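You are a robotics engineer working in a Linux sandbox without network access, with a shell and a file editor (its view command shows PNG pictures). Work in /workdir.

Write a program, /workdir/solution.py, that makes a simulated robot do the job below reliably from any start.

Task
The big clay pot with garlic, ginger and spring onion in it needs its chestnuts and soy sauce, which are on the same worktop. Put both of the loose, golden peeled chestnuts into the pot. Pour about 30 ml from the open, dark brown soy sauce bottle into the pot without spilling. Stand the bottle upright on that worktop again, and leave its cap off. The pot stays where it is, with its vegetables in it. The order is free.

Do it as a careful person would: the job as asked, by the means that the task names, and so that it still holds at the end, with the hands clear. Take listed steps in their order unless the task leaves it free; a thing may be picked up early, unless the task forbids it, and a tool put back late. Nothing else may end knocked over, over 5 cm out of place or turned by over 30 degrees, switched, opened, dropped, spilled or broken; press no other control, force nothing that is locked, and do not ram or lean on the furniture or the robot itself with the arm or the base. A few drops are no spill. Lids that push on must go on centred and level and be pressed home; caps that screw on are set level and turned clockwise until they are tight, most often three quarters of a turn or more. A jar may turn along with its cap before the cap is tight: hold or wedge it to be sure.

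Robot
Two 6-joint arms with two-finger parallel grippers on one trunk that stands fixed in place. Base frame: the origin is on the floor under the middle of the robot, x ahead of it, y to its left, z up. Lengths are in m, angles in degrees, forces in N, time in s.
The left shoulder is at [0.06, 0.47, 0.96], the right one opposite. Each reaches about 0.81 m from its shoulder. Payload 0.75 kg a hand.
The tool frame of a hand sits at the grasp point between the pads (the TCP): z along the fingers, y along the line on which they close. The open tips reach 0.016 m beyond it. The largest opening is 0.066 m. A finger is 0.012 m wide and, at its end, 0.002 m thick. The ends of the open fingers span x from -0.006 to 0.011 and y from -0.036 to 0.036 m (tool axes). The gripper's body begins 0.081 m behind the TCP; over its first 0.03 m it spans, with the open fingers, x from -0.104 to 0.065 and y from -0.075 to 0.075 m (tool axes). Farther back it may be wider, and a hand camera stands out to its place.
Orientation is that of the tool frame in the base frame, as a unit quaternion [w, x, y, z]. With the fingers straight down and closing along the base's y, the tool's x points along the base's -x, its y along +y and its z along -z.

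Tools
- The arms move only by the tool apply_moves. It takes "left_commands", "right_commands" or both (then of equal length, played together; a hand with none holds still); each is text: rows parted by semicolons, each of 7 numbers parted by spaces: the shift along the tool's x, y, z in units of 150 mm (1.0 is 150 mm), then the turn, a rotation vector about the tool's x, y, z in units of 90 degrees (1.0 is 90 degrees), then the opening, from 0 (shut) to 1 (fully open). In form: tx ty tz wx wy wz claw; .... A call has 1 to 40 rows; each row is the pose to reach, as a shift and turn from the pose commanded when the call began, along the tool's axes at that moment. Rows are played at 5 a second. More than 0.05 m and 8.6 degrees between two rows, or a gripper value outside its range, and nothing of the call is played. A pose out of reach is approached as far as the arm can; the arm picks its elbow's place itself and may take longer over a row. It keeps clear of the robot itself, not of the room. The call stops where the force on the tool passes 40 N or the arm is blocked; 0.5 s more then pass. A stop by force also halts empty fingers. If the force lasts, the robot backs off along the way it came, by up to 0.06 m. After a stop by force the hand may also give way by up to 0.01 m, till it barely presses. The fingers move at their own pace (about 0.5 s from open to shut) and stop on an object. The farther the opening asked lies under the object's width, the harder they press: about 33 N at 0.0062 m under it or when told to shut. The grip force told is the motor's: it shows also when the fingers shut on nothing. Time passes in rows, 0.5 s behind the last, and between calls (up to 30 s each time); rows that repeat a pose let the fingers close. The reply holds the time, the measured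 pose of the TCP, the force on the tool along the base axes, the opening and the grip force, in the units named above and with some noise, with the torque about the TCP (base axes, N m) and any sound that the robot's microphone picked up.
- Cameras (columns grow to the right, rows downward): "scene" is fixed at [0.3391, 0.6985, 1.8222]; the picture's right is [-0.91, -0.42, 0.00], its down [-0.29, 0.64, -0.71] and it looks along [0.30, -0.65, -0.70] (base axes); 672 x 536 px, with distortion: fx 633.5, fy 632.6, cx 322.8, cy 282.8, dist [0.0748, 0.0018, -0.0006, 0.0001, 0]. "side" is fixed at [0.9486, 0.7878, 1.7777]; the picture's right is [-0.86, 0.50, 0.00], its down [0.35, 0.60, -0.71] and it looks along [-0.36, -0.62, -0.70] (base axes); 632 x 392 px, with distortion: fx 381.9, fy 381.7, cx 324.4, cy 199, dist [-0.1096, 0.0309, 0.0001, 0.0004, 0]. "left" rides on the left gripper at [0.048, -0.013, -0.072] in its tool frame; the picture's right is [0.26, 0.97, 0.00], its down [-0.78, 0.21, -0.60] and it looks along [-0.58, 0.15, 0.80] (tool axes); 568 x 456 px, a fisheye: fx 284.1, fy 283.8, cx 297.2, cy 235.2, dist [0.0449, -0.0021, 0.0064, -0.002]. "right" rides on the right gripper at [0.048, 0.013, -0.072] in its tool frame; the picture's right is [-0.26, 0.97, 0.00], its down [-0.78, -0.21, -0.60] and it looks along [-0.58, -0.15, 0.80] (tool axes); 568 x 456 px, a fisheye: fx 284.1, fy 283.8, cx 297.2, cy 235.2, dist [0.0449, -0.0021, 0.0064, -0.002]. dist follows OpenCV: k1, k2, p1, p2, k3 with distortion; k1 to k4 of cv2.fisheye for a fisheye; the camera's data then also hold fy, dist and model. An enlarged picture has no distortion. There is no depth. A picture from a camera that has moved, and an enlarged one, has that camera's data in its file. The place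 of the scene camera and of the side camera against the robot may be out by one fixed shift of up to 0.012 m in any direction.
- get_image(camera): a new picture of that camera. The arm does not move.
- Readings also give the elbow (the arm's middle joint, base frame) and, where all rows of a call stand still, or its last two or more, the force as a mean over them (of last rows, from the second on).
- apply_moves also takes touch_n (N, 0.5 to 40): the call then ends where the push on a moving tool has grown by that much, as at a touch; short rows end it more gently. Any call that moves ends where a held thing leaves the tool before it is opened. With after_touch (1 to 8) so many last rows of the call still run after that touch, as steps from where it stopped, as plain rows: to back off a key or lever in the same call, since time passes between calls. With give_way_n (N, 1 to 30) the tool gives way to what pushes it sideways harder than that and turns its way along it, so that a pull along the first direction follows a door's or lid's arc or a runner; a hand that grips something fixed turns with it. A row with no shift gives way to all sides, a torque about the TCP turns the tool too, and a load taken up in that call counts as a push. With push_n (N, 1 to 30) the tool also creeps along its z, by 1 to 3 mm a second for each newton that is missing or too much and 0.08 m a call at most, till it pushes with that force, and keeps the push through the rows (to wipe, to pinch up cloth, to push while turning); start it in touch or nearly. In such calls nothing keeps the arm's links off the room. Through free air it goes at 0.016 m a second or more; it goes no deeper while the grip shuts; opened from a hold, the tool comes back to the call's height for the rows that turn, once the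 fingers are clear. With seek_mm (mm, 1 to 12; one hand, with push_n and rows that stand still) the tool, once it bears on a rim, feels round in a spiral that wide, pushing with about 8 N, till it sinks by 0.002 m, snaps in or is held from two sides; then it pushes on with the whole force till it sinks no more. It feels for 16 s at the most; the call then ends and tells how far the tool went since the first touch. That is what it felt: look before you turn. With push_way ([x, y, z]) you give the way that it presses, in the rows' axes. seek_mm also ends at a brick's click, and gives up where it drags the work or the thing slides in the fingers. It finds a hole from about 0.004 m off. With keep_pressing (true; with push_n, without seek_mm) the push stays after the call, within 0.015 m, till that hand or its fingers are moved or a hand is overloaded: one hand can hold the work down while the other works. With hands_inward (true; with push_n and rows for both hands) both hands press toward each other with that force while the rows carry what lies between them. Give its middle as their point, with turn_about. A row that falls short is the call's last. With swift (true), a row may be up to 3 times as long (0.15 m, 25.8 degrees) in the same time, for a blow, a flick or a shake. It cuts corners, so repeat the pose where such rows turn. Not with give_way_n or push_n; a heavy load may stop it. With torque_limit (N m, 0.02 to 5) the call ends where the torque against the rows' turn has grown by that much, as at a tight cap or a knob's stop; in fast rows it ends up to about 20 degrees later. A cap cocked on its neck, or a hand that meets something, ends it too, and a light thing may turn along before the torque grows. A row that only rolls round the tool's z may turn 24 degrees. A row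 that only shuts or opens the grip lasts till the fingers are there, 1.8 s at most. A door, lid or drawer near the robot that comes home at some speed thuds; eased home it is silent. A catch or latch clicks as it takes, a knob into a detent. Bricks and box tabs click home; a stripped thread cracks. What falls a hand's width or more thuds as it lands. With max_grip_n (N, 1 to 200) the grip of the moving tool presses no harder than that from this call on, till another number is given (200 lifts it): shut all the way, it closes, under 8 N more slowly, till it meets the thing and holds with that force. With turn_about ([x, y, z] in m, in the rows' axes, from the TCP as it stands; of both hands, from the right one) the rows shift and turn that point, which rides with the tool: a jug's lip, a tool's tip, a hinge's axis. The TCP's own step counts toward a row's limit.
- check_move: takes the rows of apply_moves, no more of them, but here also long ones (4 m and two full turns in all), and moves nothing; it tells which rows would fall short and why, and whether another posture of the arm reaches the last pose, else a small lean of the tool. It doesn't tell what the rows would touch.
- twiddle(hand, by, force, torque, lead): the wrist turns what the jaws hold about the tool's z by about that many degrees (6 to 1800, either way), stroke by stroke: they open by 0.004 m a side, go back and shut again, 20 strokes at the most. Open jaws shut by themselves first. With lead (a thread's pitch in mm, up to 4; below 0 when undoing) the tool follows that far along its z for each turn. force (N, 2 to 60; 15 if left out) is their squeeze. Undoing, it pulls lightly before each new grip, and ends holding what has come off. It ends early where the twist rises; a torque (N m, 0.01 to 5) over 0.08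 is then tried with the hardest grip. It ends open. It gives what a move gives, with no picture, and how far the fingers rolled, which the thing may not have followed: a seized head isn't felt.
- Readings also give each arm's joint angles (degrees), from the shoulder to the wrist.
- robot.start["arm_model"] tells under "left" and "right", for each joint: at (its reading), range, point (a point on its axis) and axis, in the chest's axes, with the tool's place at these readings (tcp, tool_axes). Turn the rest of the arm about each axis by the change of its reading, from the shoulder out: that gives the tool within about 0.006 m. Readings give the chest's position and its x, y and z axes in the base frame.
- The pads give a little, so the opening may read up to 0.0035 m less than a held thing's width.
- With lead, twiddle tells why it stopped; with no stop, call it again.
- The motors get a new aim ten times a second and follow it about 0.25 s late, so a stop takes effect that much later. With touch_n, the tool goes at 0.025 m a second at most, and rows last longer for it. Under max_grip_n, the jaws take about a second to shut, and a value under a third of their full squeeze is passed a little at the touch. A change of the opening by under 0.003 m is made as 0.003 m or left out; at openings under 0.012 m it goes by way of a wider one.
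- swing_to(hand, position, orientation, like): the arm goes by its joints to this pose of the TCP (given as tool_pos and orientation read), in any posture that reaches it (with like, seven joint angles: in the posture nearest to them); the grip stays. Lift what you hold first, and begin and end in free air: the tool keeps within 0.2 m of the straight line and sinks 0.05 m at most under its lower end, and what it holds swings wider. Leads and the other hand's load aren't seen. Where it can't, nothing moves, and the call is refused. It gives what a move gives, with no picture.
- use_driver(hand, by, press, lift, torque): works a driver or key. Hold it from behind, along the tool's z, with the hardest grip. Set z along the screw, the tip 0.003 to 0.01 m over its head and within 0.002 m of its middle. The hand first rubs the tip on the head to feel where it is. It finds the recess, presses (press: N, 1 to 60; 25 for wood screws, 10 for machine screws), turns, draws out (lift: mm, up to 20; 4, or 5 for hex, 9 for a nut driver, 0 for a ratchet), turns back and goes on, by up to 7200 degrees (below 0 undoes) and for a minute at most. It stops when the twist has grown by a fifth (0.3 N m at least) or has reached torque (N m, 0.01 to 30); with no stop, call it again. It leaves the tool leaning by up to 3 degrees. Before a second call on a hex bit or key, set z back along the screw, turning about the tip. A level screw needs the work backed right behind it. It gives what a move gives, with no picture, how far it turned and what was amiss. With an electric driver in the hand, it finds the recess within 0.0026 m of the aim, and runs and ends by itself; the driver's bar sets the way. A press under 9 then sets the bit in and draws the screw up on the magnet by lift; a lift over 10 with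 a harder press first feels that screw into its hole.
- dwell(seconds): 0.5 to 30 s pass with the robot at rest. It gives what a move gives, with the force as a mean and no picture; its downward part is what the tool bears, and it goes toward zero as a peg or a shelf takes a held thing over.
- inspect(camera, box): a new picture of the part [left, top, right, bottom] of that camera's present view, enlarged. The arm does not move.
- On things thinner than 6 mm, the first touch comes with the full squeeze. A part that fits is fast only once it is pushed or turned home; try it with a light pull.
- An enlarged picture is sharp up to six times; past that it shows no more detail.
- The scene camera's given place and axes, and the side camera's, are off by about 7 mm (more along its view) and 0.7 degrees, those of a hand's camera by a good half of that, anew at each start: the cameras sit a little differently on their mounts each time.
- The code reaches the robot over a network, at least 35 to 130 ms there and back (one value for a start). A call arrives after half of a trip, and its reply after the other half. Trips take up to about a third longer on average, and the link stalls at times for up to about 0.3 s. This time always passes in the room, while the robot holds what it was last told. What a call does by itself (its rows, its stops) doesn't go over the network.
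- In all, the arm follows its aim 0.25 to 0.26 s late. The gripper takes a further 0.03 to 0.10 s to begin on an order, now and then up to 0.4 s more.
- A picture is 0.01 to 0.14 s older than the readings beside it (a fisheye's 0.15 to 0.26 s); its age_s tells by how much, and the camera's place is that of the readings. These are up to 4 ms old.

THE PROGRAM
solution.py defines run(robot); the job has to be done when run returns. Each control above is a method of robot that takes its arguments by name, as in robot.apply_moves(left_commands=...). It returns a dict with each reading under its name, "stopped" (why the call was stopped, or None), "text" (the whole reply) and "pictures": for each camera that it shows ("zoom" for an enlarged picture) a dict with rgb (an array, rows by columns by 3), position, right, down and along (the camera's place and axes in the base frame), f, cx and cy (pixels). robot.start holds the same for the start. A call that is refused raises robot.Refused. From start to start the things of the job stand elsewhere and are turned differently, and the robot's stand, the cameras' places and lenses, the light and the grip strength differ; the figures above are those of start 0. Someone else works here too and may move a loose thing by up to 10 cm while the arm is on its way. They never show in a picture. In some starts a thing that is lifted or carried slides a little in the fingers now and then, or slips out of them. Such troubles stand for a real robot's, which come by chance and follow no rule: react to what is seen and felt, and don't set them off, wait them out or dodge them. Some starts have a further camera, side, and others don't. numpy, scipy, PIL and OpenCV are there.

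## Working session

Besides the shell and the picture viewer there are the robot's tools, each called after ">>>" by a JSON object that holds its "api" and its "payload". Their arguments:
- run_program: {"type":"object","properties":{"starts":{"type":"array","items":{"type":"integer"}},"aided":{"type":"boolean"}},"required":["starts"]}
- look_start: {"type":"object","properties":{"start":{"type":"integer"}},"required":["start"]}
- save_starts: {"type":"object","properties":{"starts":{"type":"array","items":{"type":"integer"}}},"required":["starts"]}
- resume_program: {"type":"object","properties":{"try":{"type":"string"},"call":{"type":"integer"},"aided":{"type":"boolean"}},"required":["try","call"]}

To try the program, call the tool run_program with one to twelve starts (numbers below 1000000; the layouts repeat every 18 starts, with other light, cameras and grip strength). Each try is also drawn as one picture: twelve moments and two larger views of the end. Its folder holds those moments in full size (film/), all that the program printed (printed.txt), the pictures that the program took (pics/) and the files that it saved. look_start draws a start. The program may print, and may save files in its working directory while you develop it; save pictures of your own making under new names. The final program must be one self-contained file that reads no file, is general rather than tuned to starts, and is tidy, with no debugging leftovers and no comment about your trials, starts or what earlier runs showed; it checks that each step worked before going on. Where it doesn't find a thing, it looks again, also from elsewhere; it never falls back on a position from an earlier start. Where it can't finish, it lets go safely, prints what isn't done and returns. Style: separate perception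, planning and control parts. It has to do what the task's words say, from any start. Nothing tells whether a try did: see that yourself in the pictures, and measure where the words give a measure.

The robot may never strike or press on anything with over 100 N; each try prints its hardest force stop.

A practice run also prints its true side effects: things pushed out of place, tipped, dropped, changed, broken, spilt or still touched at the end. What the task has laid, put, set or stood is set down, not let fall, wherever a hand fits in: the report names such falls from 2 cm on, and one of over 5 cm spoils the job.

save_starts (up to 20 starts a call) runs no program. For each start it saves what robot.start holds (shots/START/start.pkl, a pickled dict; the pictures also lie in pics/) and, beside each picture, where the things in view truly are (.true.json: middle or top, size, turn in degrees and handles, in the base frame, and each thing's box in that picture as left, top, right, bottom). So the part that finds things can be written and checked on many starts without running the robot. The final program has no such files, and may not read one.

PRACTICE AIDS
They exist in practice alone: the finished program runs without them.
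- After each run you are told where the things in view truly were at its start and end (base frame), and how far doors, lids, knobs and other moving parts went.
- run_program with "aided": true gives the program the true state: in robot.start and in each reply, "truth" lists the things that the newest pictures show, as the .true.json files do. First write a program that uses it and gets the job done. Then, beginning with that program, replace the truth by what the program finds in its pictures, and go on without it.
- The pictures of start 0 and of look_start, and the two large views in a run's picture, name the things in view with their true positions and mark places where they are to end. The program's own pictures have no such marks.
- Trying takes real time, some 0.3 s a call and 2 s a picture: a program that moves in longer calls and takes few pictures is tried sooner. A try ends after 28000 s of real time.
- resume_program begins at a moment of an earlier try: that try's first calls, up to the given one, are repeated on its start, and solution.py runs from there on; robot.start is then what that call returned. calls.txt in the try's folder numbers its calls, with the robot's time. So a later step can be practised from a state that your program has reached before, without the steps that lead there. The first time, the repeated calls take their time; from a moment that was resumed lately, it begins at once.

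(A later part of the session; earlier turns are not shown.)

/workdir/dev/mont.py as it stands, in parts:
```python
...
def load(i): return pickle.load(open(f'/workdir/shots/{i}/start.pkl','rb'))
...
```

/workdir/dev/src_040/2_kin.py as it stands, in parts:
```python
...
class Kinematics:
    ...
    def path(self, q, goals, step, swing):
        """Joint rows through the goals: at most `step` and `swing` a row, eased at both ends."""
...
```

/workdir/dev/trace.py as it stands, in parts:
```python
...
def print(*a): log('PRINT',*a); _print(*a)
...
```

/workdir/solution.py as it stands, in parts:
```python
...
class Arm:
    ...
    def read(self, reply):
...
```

View /workdir/runs/041_start6016/film.png

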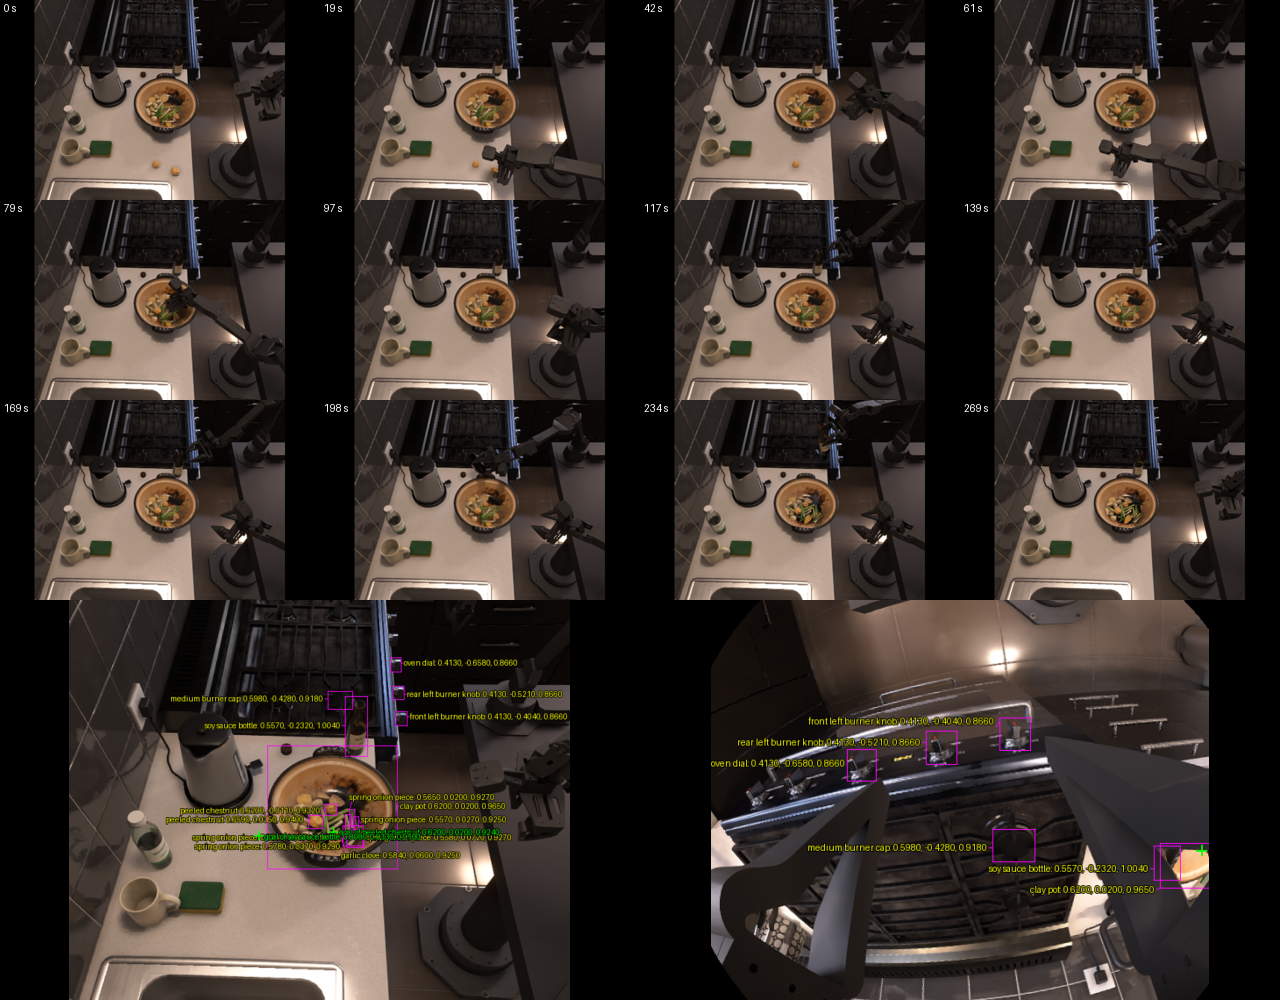

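View /workdir/runs/041_start6021/film.png

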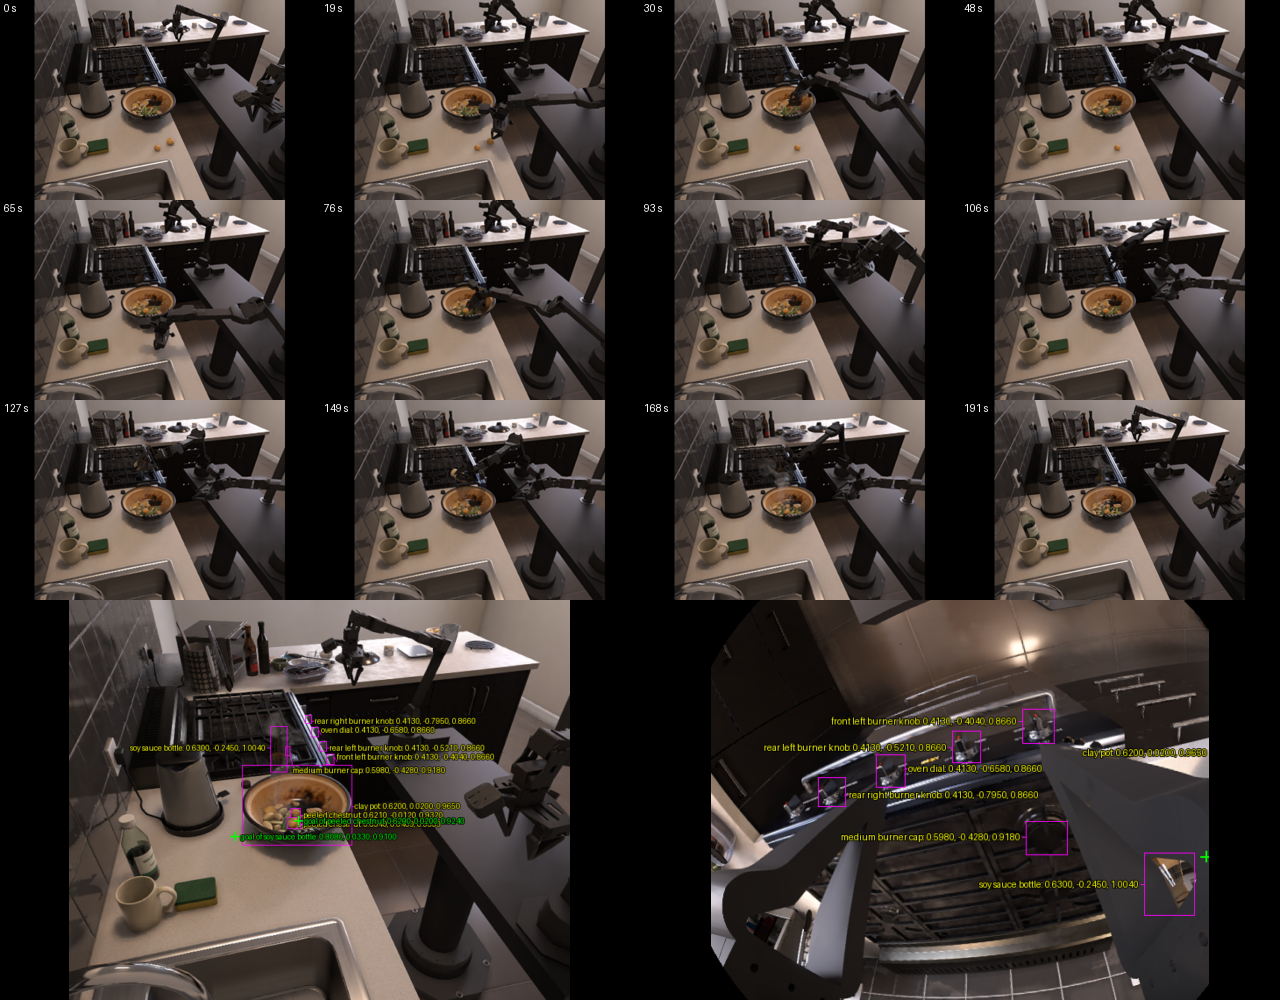

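```bash
cd /workdir; ls runs/041_start6016 runs/041_start6016/film; grep -n -i "thud\|stopped\|left the tool" runs/041_start60{12,15,16,21}/calls.txt | cut -c1-260; head -5 runs/041_start6016/calls.txt | cut -c1-200
```

```text
runs/041_start6016:
calls.txt
film
film.png
pics
printed.txt
solution.py

runs/041_start6016/film:
00_0s.png
01_19s.png
02_42s.png
03_61s.png
04_79s.png
05_97s.png
06_117s.png
07_139s.png
08_169s.png
09_198s.png
10_234s.png
11_269s.png
1 2.4 s apply_moves
2 2.5 s get_image
3 3.9 s apply_moves
4 4.0 s get_image
5 6.9 s apply_moves
```

```bash
cd /workdir && cat dev/t53.py; ls runs/041_start6016/pics | grep -v json | tr '\n' ' ' | cut -c1-2500; echo; awk '$2>105 && $2<175' runs/041_start6016/calls.txt | awk '{printf "%s:%s:%s ", $1,$2,substr($4,1,5)}'; echo; ls runs/041_start6023/pics | grep -v json | tail -12
```

```text
# t53.py START n1 n2 ... : montage of pictures by file number
import sys,glob,cv2,numpy as np
d=glob.glob('runs/*start'+sys.argv[1])[-1]; ims=[]
for n in sys.argv[2:]:
    f=glob.glob(d+'/pics/%03d_*.png'%int(n))
    if not f: continue
    im=cv2.imread(f[0])[::-1,::-1]; im=cv2.resize(im,(400,int(400*im.shape[0]/im.shape[1])),interpolation=cv2.INTER_AREA)
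    cv2.putText(im,n,(5,20),0,.7,(0,255,0),2); ims.append(im)
h=max(i.shape[0] for i in ims); ims=[np.pad(i,((0,h-i.shape[0]),(0,0),(0,0))) for i in ims]
while len(ims)%4: ims.append(np.zeros_like(ims[0]))
cv2.imwrite('dev/v.png',np.vstack([np.hstack(ims[i:i+4]) for i in range(0,len(ims),4)]))
000_left.png 000_right.png 000_scene.png 000_side.png 002_left.png 004_left.png 007_right.png 009_right.png 011_left.png 014_left.png 016_left.png 018_left.png 021_left.png 023_left.png 029_left.png 039_left.png 042_left.png 044_left.png 046_left.png 050_left.png 054_left.png 059_left.png 065_left.png 081_left.png 084_right.png 088_right.png 090_right.png 093_right.png 094_zoom.png 096_right.png 097_zoom.png 099_left.png 102_left.png 103_right.png 105_right.png 109_right.png 113_right.png 117_right.png 120_right.png 123_right.png 132_right.png 135_right.png 137_right.png 138_zoom.png 140_right.png 141_zoom.png 143_right.png 144_zoom.png 147_left.png 149_left.png 150_right.png 152_right.png 156_right.png 160_right.png 163_right.png 167_right.png 169_right.png 172_right.png 174_right.png 175_left.png 176_left.png 177_zoom.png 179_zoom.png 180_zoom.png 181_zoom.png 182_zoom.png 183_zoom.png 184_zoom.png 185_zoom.png 186_zoom.png 188_zoom.png 189_zoom.png 190_zoom.png 191_zoom.png 192_zoom.png 193_zoom.png 194_zoom.png 195_zoom.png 197_zoom.png 198_zoom.png 199_zoom.png 200_zoom.png 202_zoom.png 203_zoom.png 204_zoom.png 205_zoom.png 207_zoom.png 208_zoom.png 209_zoom.png 210_zoom.png 211_zoom.png 212_zoom.png 213_zoom.png 214_zoom.png 216_zoom.png 217_zoom.png 218_zoom.png 219_zoom.png 220_zoom.png 221_zoom.png 222_zoom.png 223_zoom.png 225_zoom.png 226_zoom.png 227_zoom.png 228_zoom.png 229_zoom.png 230_zoom.png 231_zoom.png 232_zoom.png 234_zoom.png 235_zoom.png 236_zoom.png 237_zoom.png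 238_zoom.png 239_zoom.png 240_zoom.png 241_zoom.png 243_zoom.png 244_zoom.png 245_zoom.png 246_zoom.png 247_zoom.png 248_zoom.png 249_zoom.png 250_zoom.png 252_zoom.png 253_zoom.png 255_zoom.png 256_zoom.png 257_zoom.png 258_zoom.png 259_zoom.png 260_zoom.png 262_zoom.png 263_zoom.png 264_zoom.png 265_zoom.png 266_zoom.png 267_zoom.png 268_zoom.png 269_zoom.png 271_zoom.png 272_zoom.png 273_zoom.png 274_zoom.png 275_zoom.png 276_zoom.png 277_zoom.png 278_zoom.png 280_zoom.png 281_zoom.png 282_zoom.png 283_zoom.png 284_zoom.png 285_zoom.png 286_zoom.png 287_zoom.png 288_zoom.png 289_zoom.png 290_zoom.png 291_zoom.png 292_zoom.png 293_zoom.png 294_zoom.png 295_zoom.png 296_zoom.png 297_zoom.png 298_zoom.png 299_zoom.png 300_zoom.png 301_zoom.png 302_zoom.png 303_zoom.png 304_zoom.png 305_zoom.png 306_zoom.png 307_zoom.png 308_zoom.png 309_zoom.png 310_zoom.png 311_zoom.png 312_zoom.png 313_zoom.png 314_zoom.png 315_zoom.png 316_zoom.png 317_zoom.png 318_zoom.png 320_zoom.png 

79:105.4:apply 80:105.5:get_i 81:106.1:inspe 82:108.5:apply 83:108.6:get_i 84:111.0:apply 85:111.1:get_i 86:111.4:get_i 87:114.1:apply 88:114.2:get_i 89:117.5:apply 90:118.3:apply 91:118.4:get_i 92:120.7:apply 93:121.5:apply 94:122.3:apply 95:122.4:get_i 96:124.7:apply 97:125.5:apply 98:125.6:get_i 99:127.2:apply 100:129.4:apply 101:129.5:get_i 102:131.9:apply 103:132.1:get_i 104:135.6:apply 105:136.8:apply 106:139.2:apply 107:141.3:apply 108:143.4:apply 109:145.4:apply 110:146.2:apply 111:146.3:get_i 112:149.9:apply 113:150.0:get_i 114:152.4:apply 115:152.6:get_i 116:153.1:inspe 117:154.1:apply 118:154.2:get_i 119:154.9:inspe 120:156.4:apply 121:156.5:get_i 122:157.1:inspe 123:159.2:apply 124:159.4:get_i 125:161.8:apply 126:161.9:get_i 127:162.1:get_i 128:165.1:apply 129:165.2:get_i 130:168.6:apply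 131:169.4:apply 132:169.5:get_i 133:172.1:apply 134:172.9:apply 135:173.7:apply 136:173.8:get_i 
310_zoom.png
311_zoom.png
312_zoom.png
313_zoom.png
314_zoom.png
315_zoom.png
320_right.png
322_right.png
331_right.png
332_zoom.png
335_right.png
336_zoom.png
```

```bash
cd /workdir && python3 - <<'EOF'
import glob,cv2,numpy as np
tiles=[]
for d in sorted(glob.glob('runs/041_*')):
    f=sorted(glob.glob(d+'/film/*.png'))[-1]
    im=cv2.imread(f)
    im=cv2.resize(im,(480,384))
    cv2.putText(im,d[-4:],(5,20),0,0.7,(0,255,255),2)
    tiles.append(im)
cv2.imwrite('dev/v2.png',np.vstack([np.hstack(tiles[i:i+4]) for i in (0,4,8)]))
EOF
```

```text
(no output)
```

View /workdir/dev/v2.png

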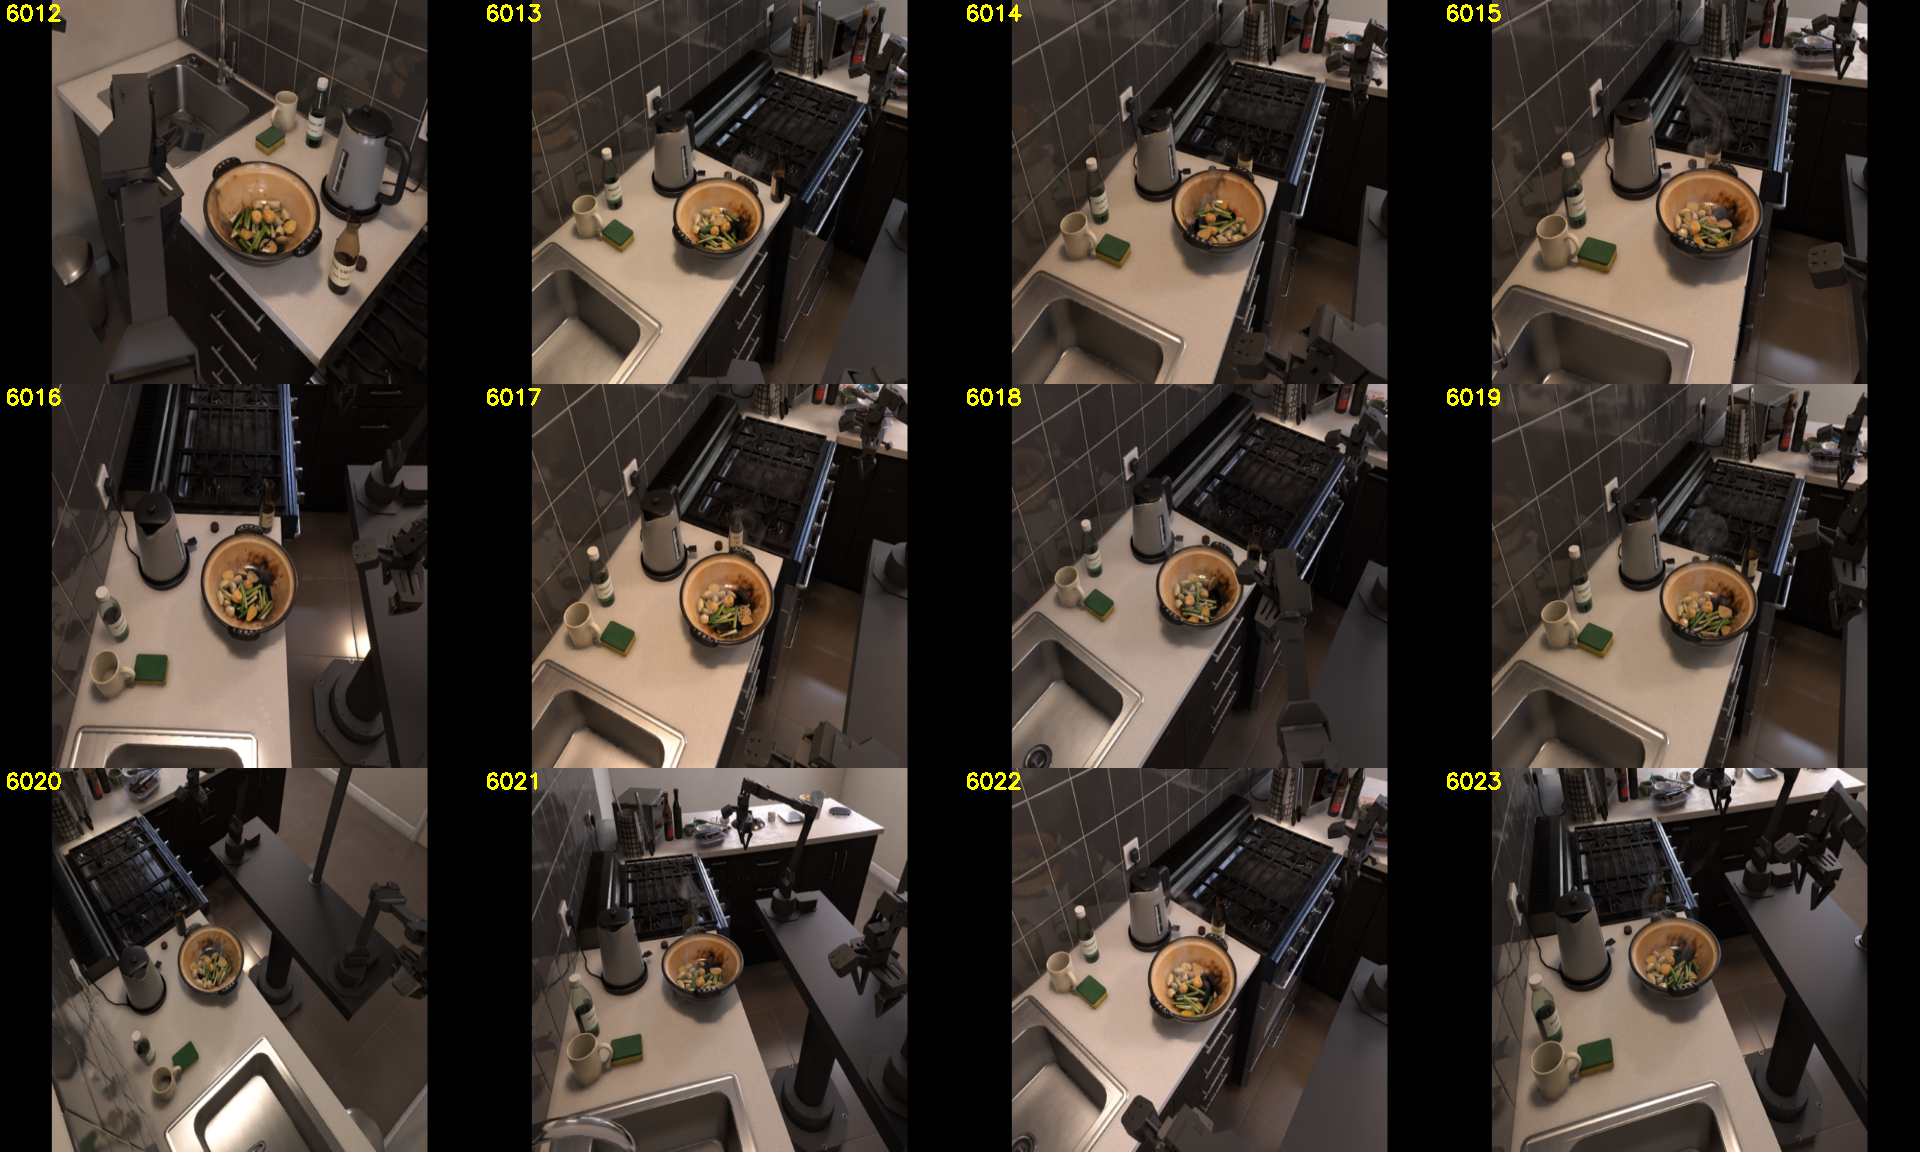

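```bash
cd /workdir && python3 - <<'EOF'
import glob,cv2,numpy as np,re,os
rows=[]
for s in (6023,6021,6015,6019,6018,6022):
    d='runs/041_start%d'%s
    fs=sorted(glob.glob(d+'/pics/*_zoom.png'))
    nums=[int(os.path.basename(f)[:3]) for f in fs]
    # longest run of zooms
    groups=[[0]]
    for i in range(1,len(nums)):
        if nums[i]-nums[i-1]<=2: groups[-1].append(i)
        else: groups.append([i])
    g=max(groups,key=len)
    n=len(g)
    print(s,n,nums[g[0]],nums[g[-1]])
    pick=[g[0],g[int(n*0.7)],g[int(n*0.85)],g[-1]]
    row=[]
    for i in pick:
        im=cv2.imread(fs[i])[::-1,::-1]
        im=cv2.resize(im,(400,320),interpolation=cv2.INTER_AREA)
        cv2.putText(im,'%d %d'%(s,nums[i]),(5,20),0,0.6,(0,255,255),2)
        row.append(im)
    rows.append(np.hstack(row))
cv2.imwrite('dev/v.png',np.vstack(rows))
EOF
```

```text
6023 125 183 315
6021 84 126 219
6015 137 244 385
6019 144 181 333
6018 91 274 366
6022 161 140 313
```

View /workdir/dev/v.png

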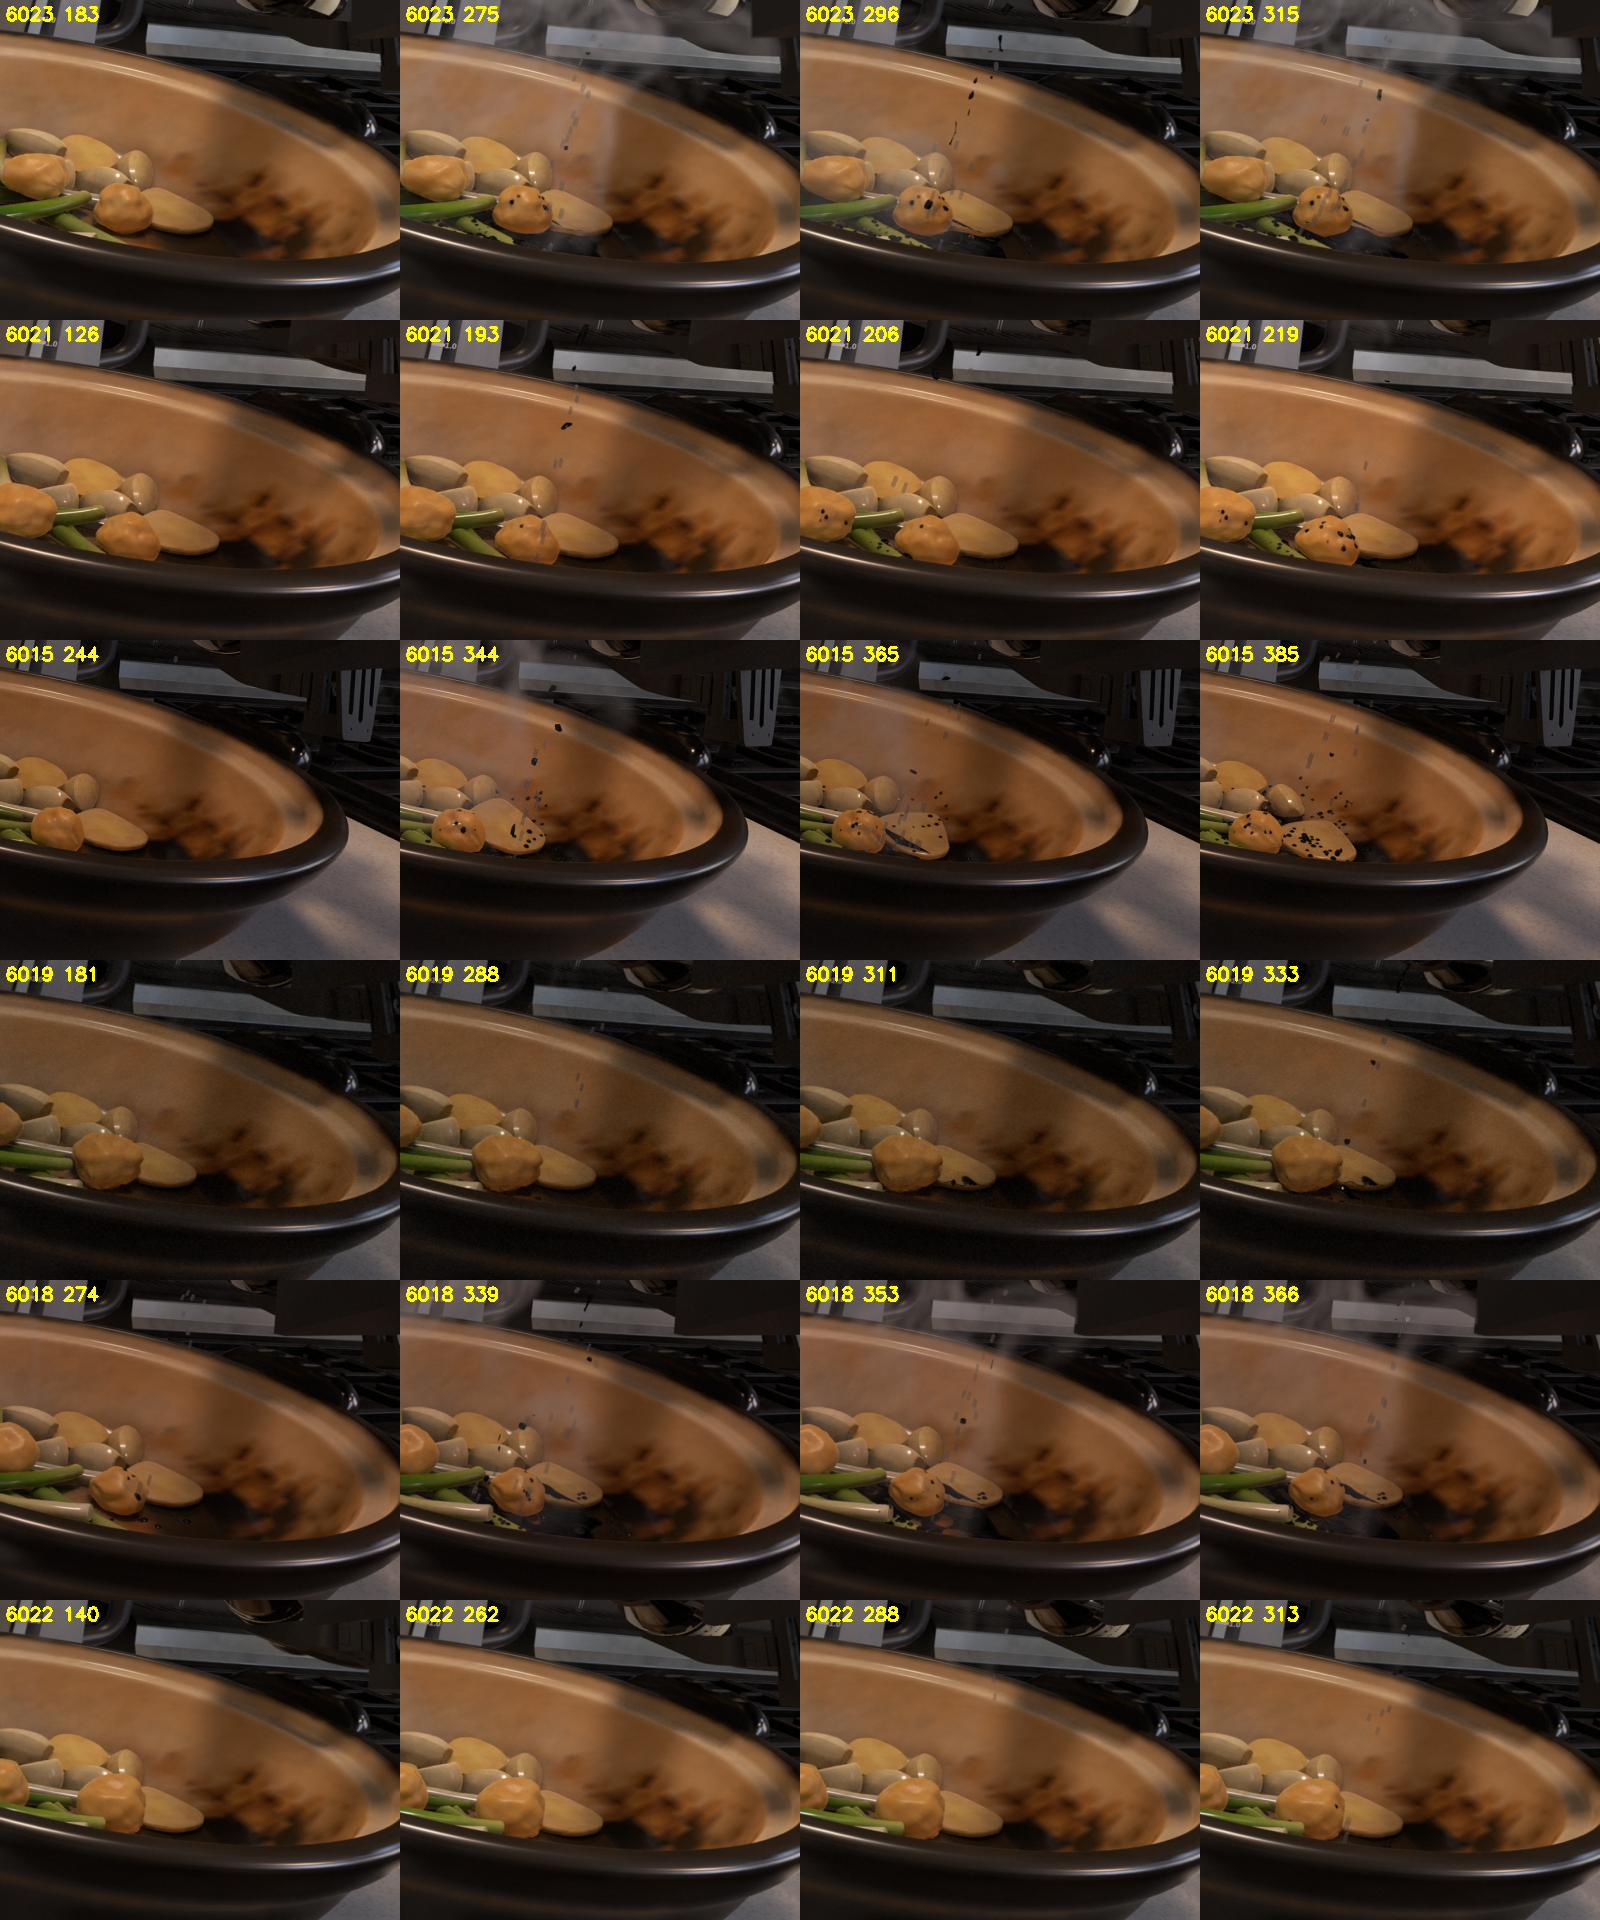

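```bash
cd /workdir && python3 dev/t53.py 6016 109 113 117 120 123 132 135 137 140 150 160 163; awk '$1>=96 && $1<=114' runs/041_start6016/calls.txt; python3 - <<'EOF'
import json,glob
for n in (117,120,123,132,135):
    f=glob.glob('runs/041_start6016/pics/%03d_*.json'%n)
    if f:
        j=json.load(open(f[0])); print(n,{k:j[k] for k in j if k in('position','along','t')})
EOF
```

```text
96 124.7 s apply_moves
97 125.5 s apply_moves
98 125.6 s get_image
99 127.2 s apply_moves
100 129.4 s apply_moves
101 129.5 s get_image
102 131.9 s apply_moves
103 132.1 s get_image
104 135.6 s apply_moves
105 136.8 s apply_moves
106 139.2 s apply_moves
107 141.3 s apply_moves
108 143.4 s apply_moves
109 145.4 s apply_moves
110 146.2 s apply_moves
111 146.3 s get_image
112 149.9 s apply_moves
113 150.0 s get_image
114 152.4 s apply_moves
117 {'position': [0.4728, -0.2439, 0.968], 'along': [0.8849, 0.2681, 0.3809]}
120 {'position': [0.4747, -0.2439, 1.0012], 'along': [0.9024, 0.2745, 0.3322]}
123 {'position': [0.4847, -0.2384, 1.0676], 'along': [0.9303, 0.2822, 0.2344]}
132 {'position': [0.3529, -0.3361, 1.3116], 'along': [0.899, 0.2171, -0.3805]}
135 {'position': [0.423, -0.163, 1.2162], 'along': [0.8537, 0.4873, -0.1835]}
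```

View /workdir/dev/v.png

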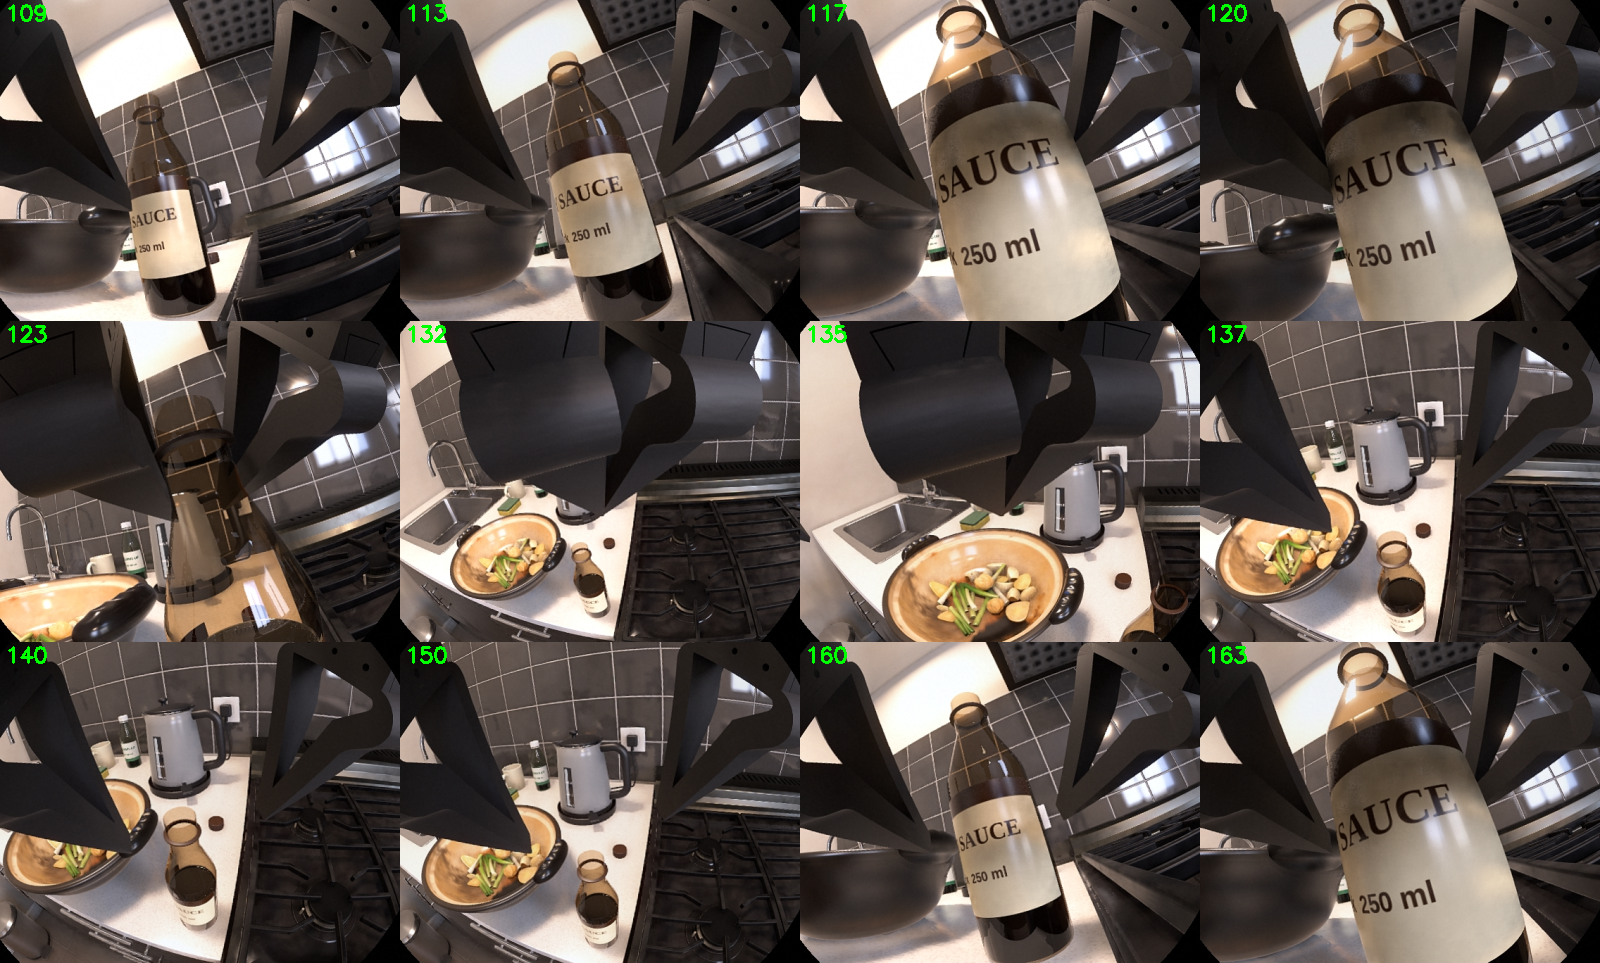

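```bash
cd /workdir && cmp solution.py runs/041_start6023/solution.py && echo "identical to the tried file"; wc -l solution.py; sed -n 1,30p solution.py; echo ...; grep -n -i "open(\|pickle\|truth\|imwrite\|imread\|np\.load\|np\.save\|trial\|debug\|TODO\|earlier run\|start [0-9]" solution.py; echo "--- prints"; grep -n "print(" solution.py; echo "--- unused names"; python3 - <<'EOF'
import ast,re
s=open('solution.py').read(); t=ast.parse(s)
names=set()
for n in ast.walk(t):
    if isinstance(n,(ast.FunctionDef,ast.ClassDef)): names.add(n.name)
    if isinstance(n,ast.Name) and n.id.isupper(): names.add(n.id)
    if isinstance(n,(ast.Import,ast.ImportFrom)): names|={(a.asname or a.name) for a in n.names}
print([n for n in names if len(re.findall(r'\b'+re.escape(n)+r'\b',s))<2])
EOF
cat runs/041_*/printed.txt | grep about | awk '{printf "%s ",$2}'; echo
```

```text
identical to the tried file
1596 solution.py
"""Puts the two chestnuts into the clay pot and pours about 30 ml of soy sauce after them.

Lengths are in m, angles in degrees and volumes in ml.  The parts are geometry,
perception (pictures to places), planning (places to poses), control (poses to
moves) and the job, which ties them together and checks every step.
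"""
import re
import warnings
from collections import namedtuple

import cv2
import numpy as np
from scipy.optimize import least_squares
from scipy.spatial.transform import Rotation

# ======================================================================================
# Sizes of the things, and geometry
# ======================================================================================

UP = np.array([0.0, 0.0, 1.0])
WORKTOP = 0.91
FULL_OPENING = 0.066

RIM_RADIUS, RIM_HEIGHT = 0.145, 0.095      # where the pot's pale inside meets its dark lip
NUT_HEIGHT = 0.011                         # of a chestnut's middle over what it lies on
BOTTLE_HEIGHT = 0.188
BOTTLE_WALL = np.array([[0.027, 0.005], [0.0269, 0.109], [0.0256, 0.116],
                        [0.0128, 0.1527], [0.0129, 0.186]])          # radius, height
LABEL_EDGES = (0.0293, 0.0873, 0.0984)
SAUCE_RADIUS = 0.0259
...
--- prints
1166:                print(trouble)
1244:                print("chestnut:", trouble)
1418:                    print("about %.0f ml of sauce poured" % self.poured)
1422:                print("sauce:", trouble)
1480:            print("a thud was heard around the pour: a piece of vegetable may have left the pot")
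1596:    print("Not done: " + "; ".join(undone) if undone else "Done.")
--- unused names
[]
30 27 32 30 32 28 32 33 30 26 30 30 
```

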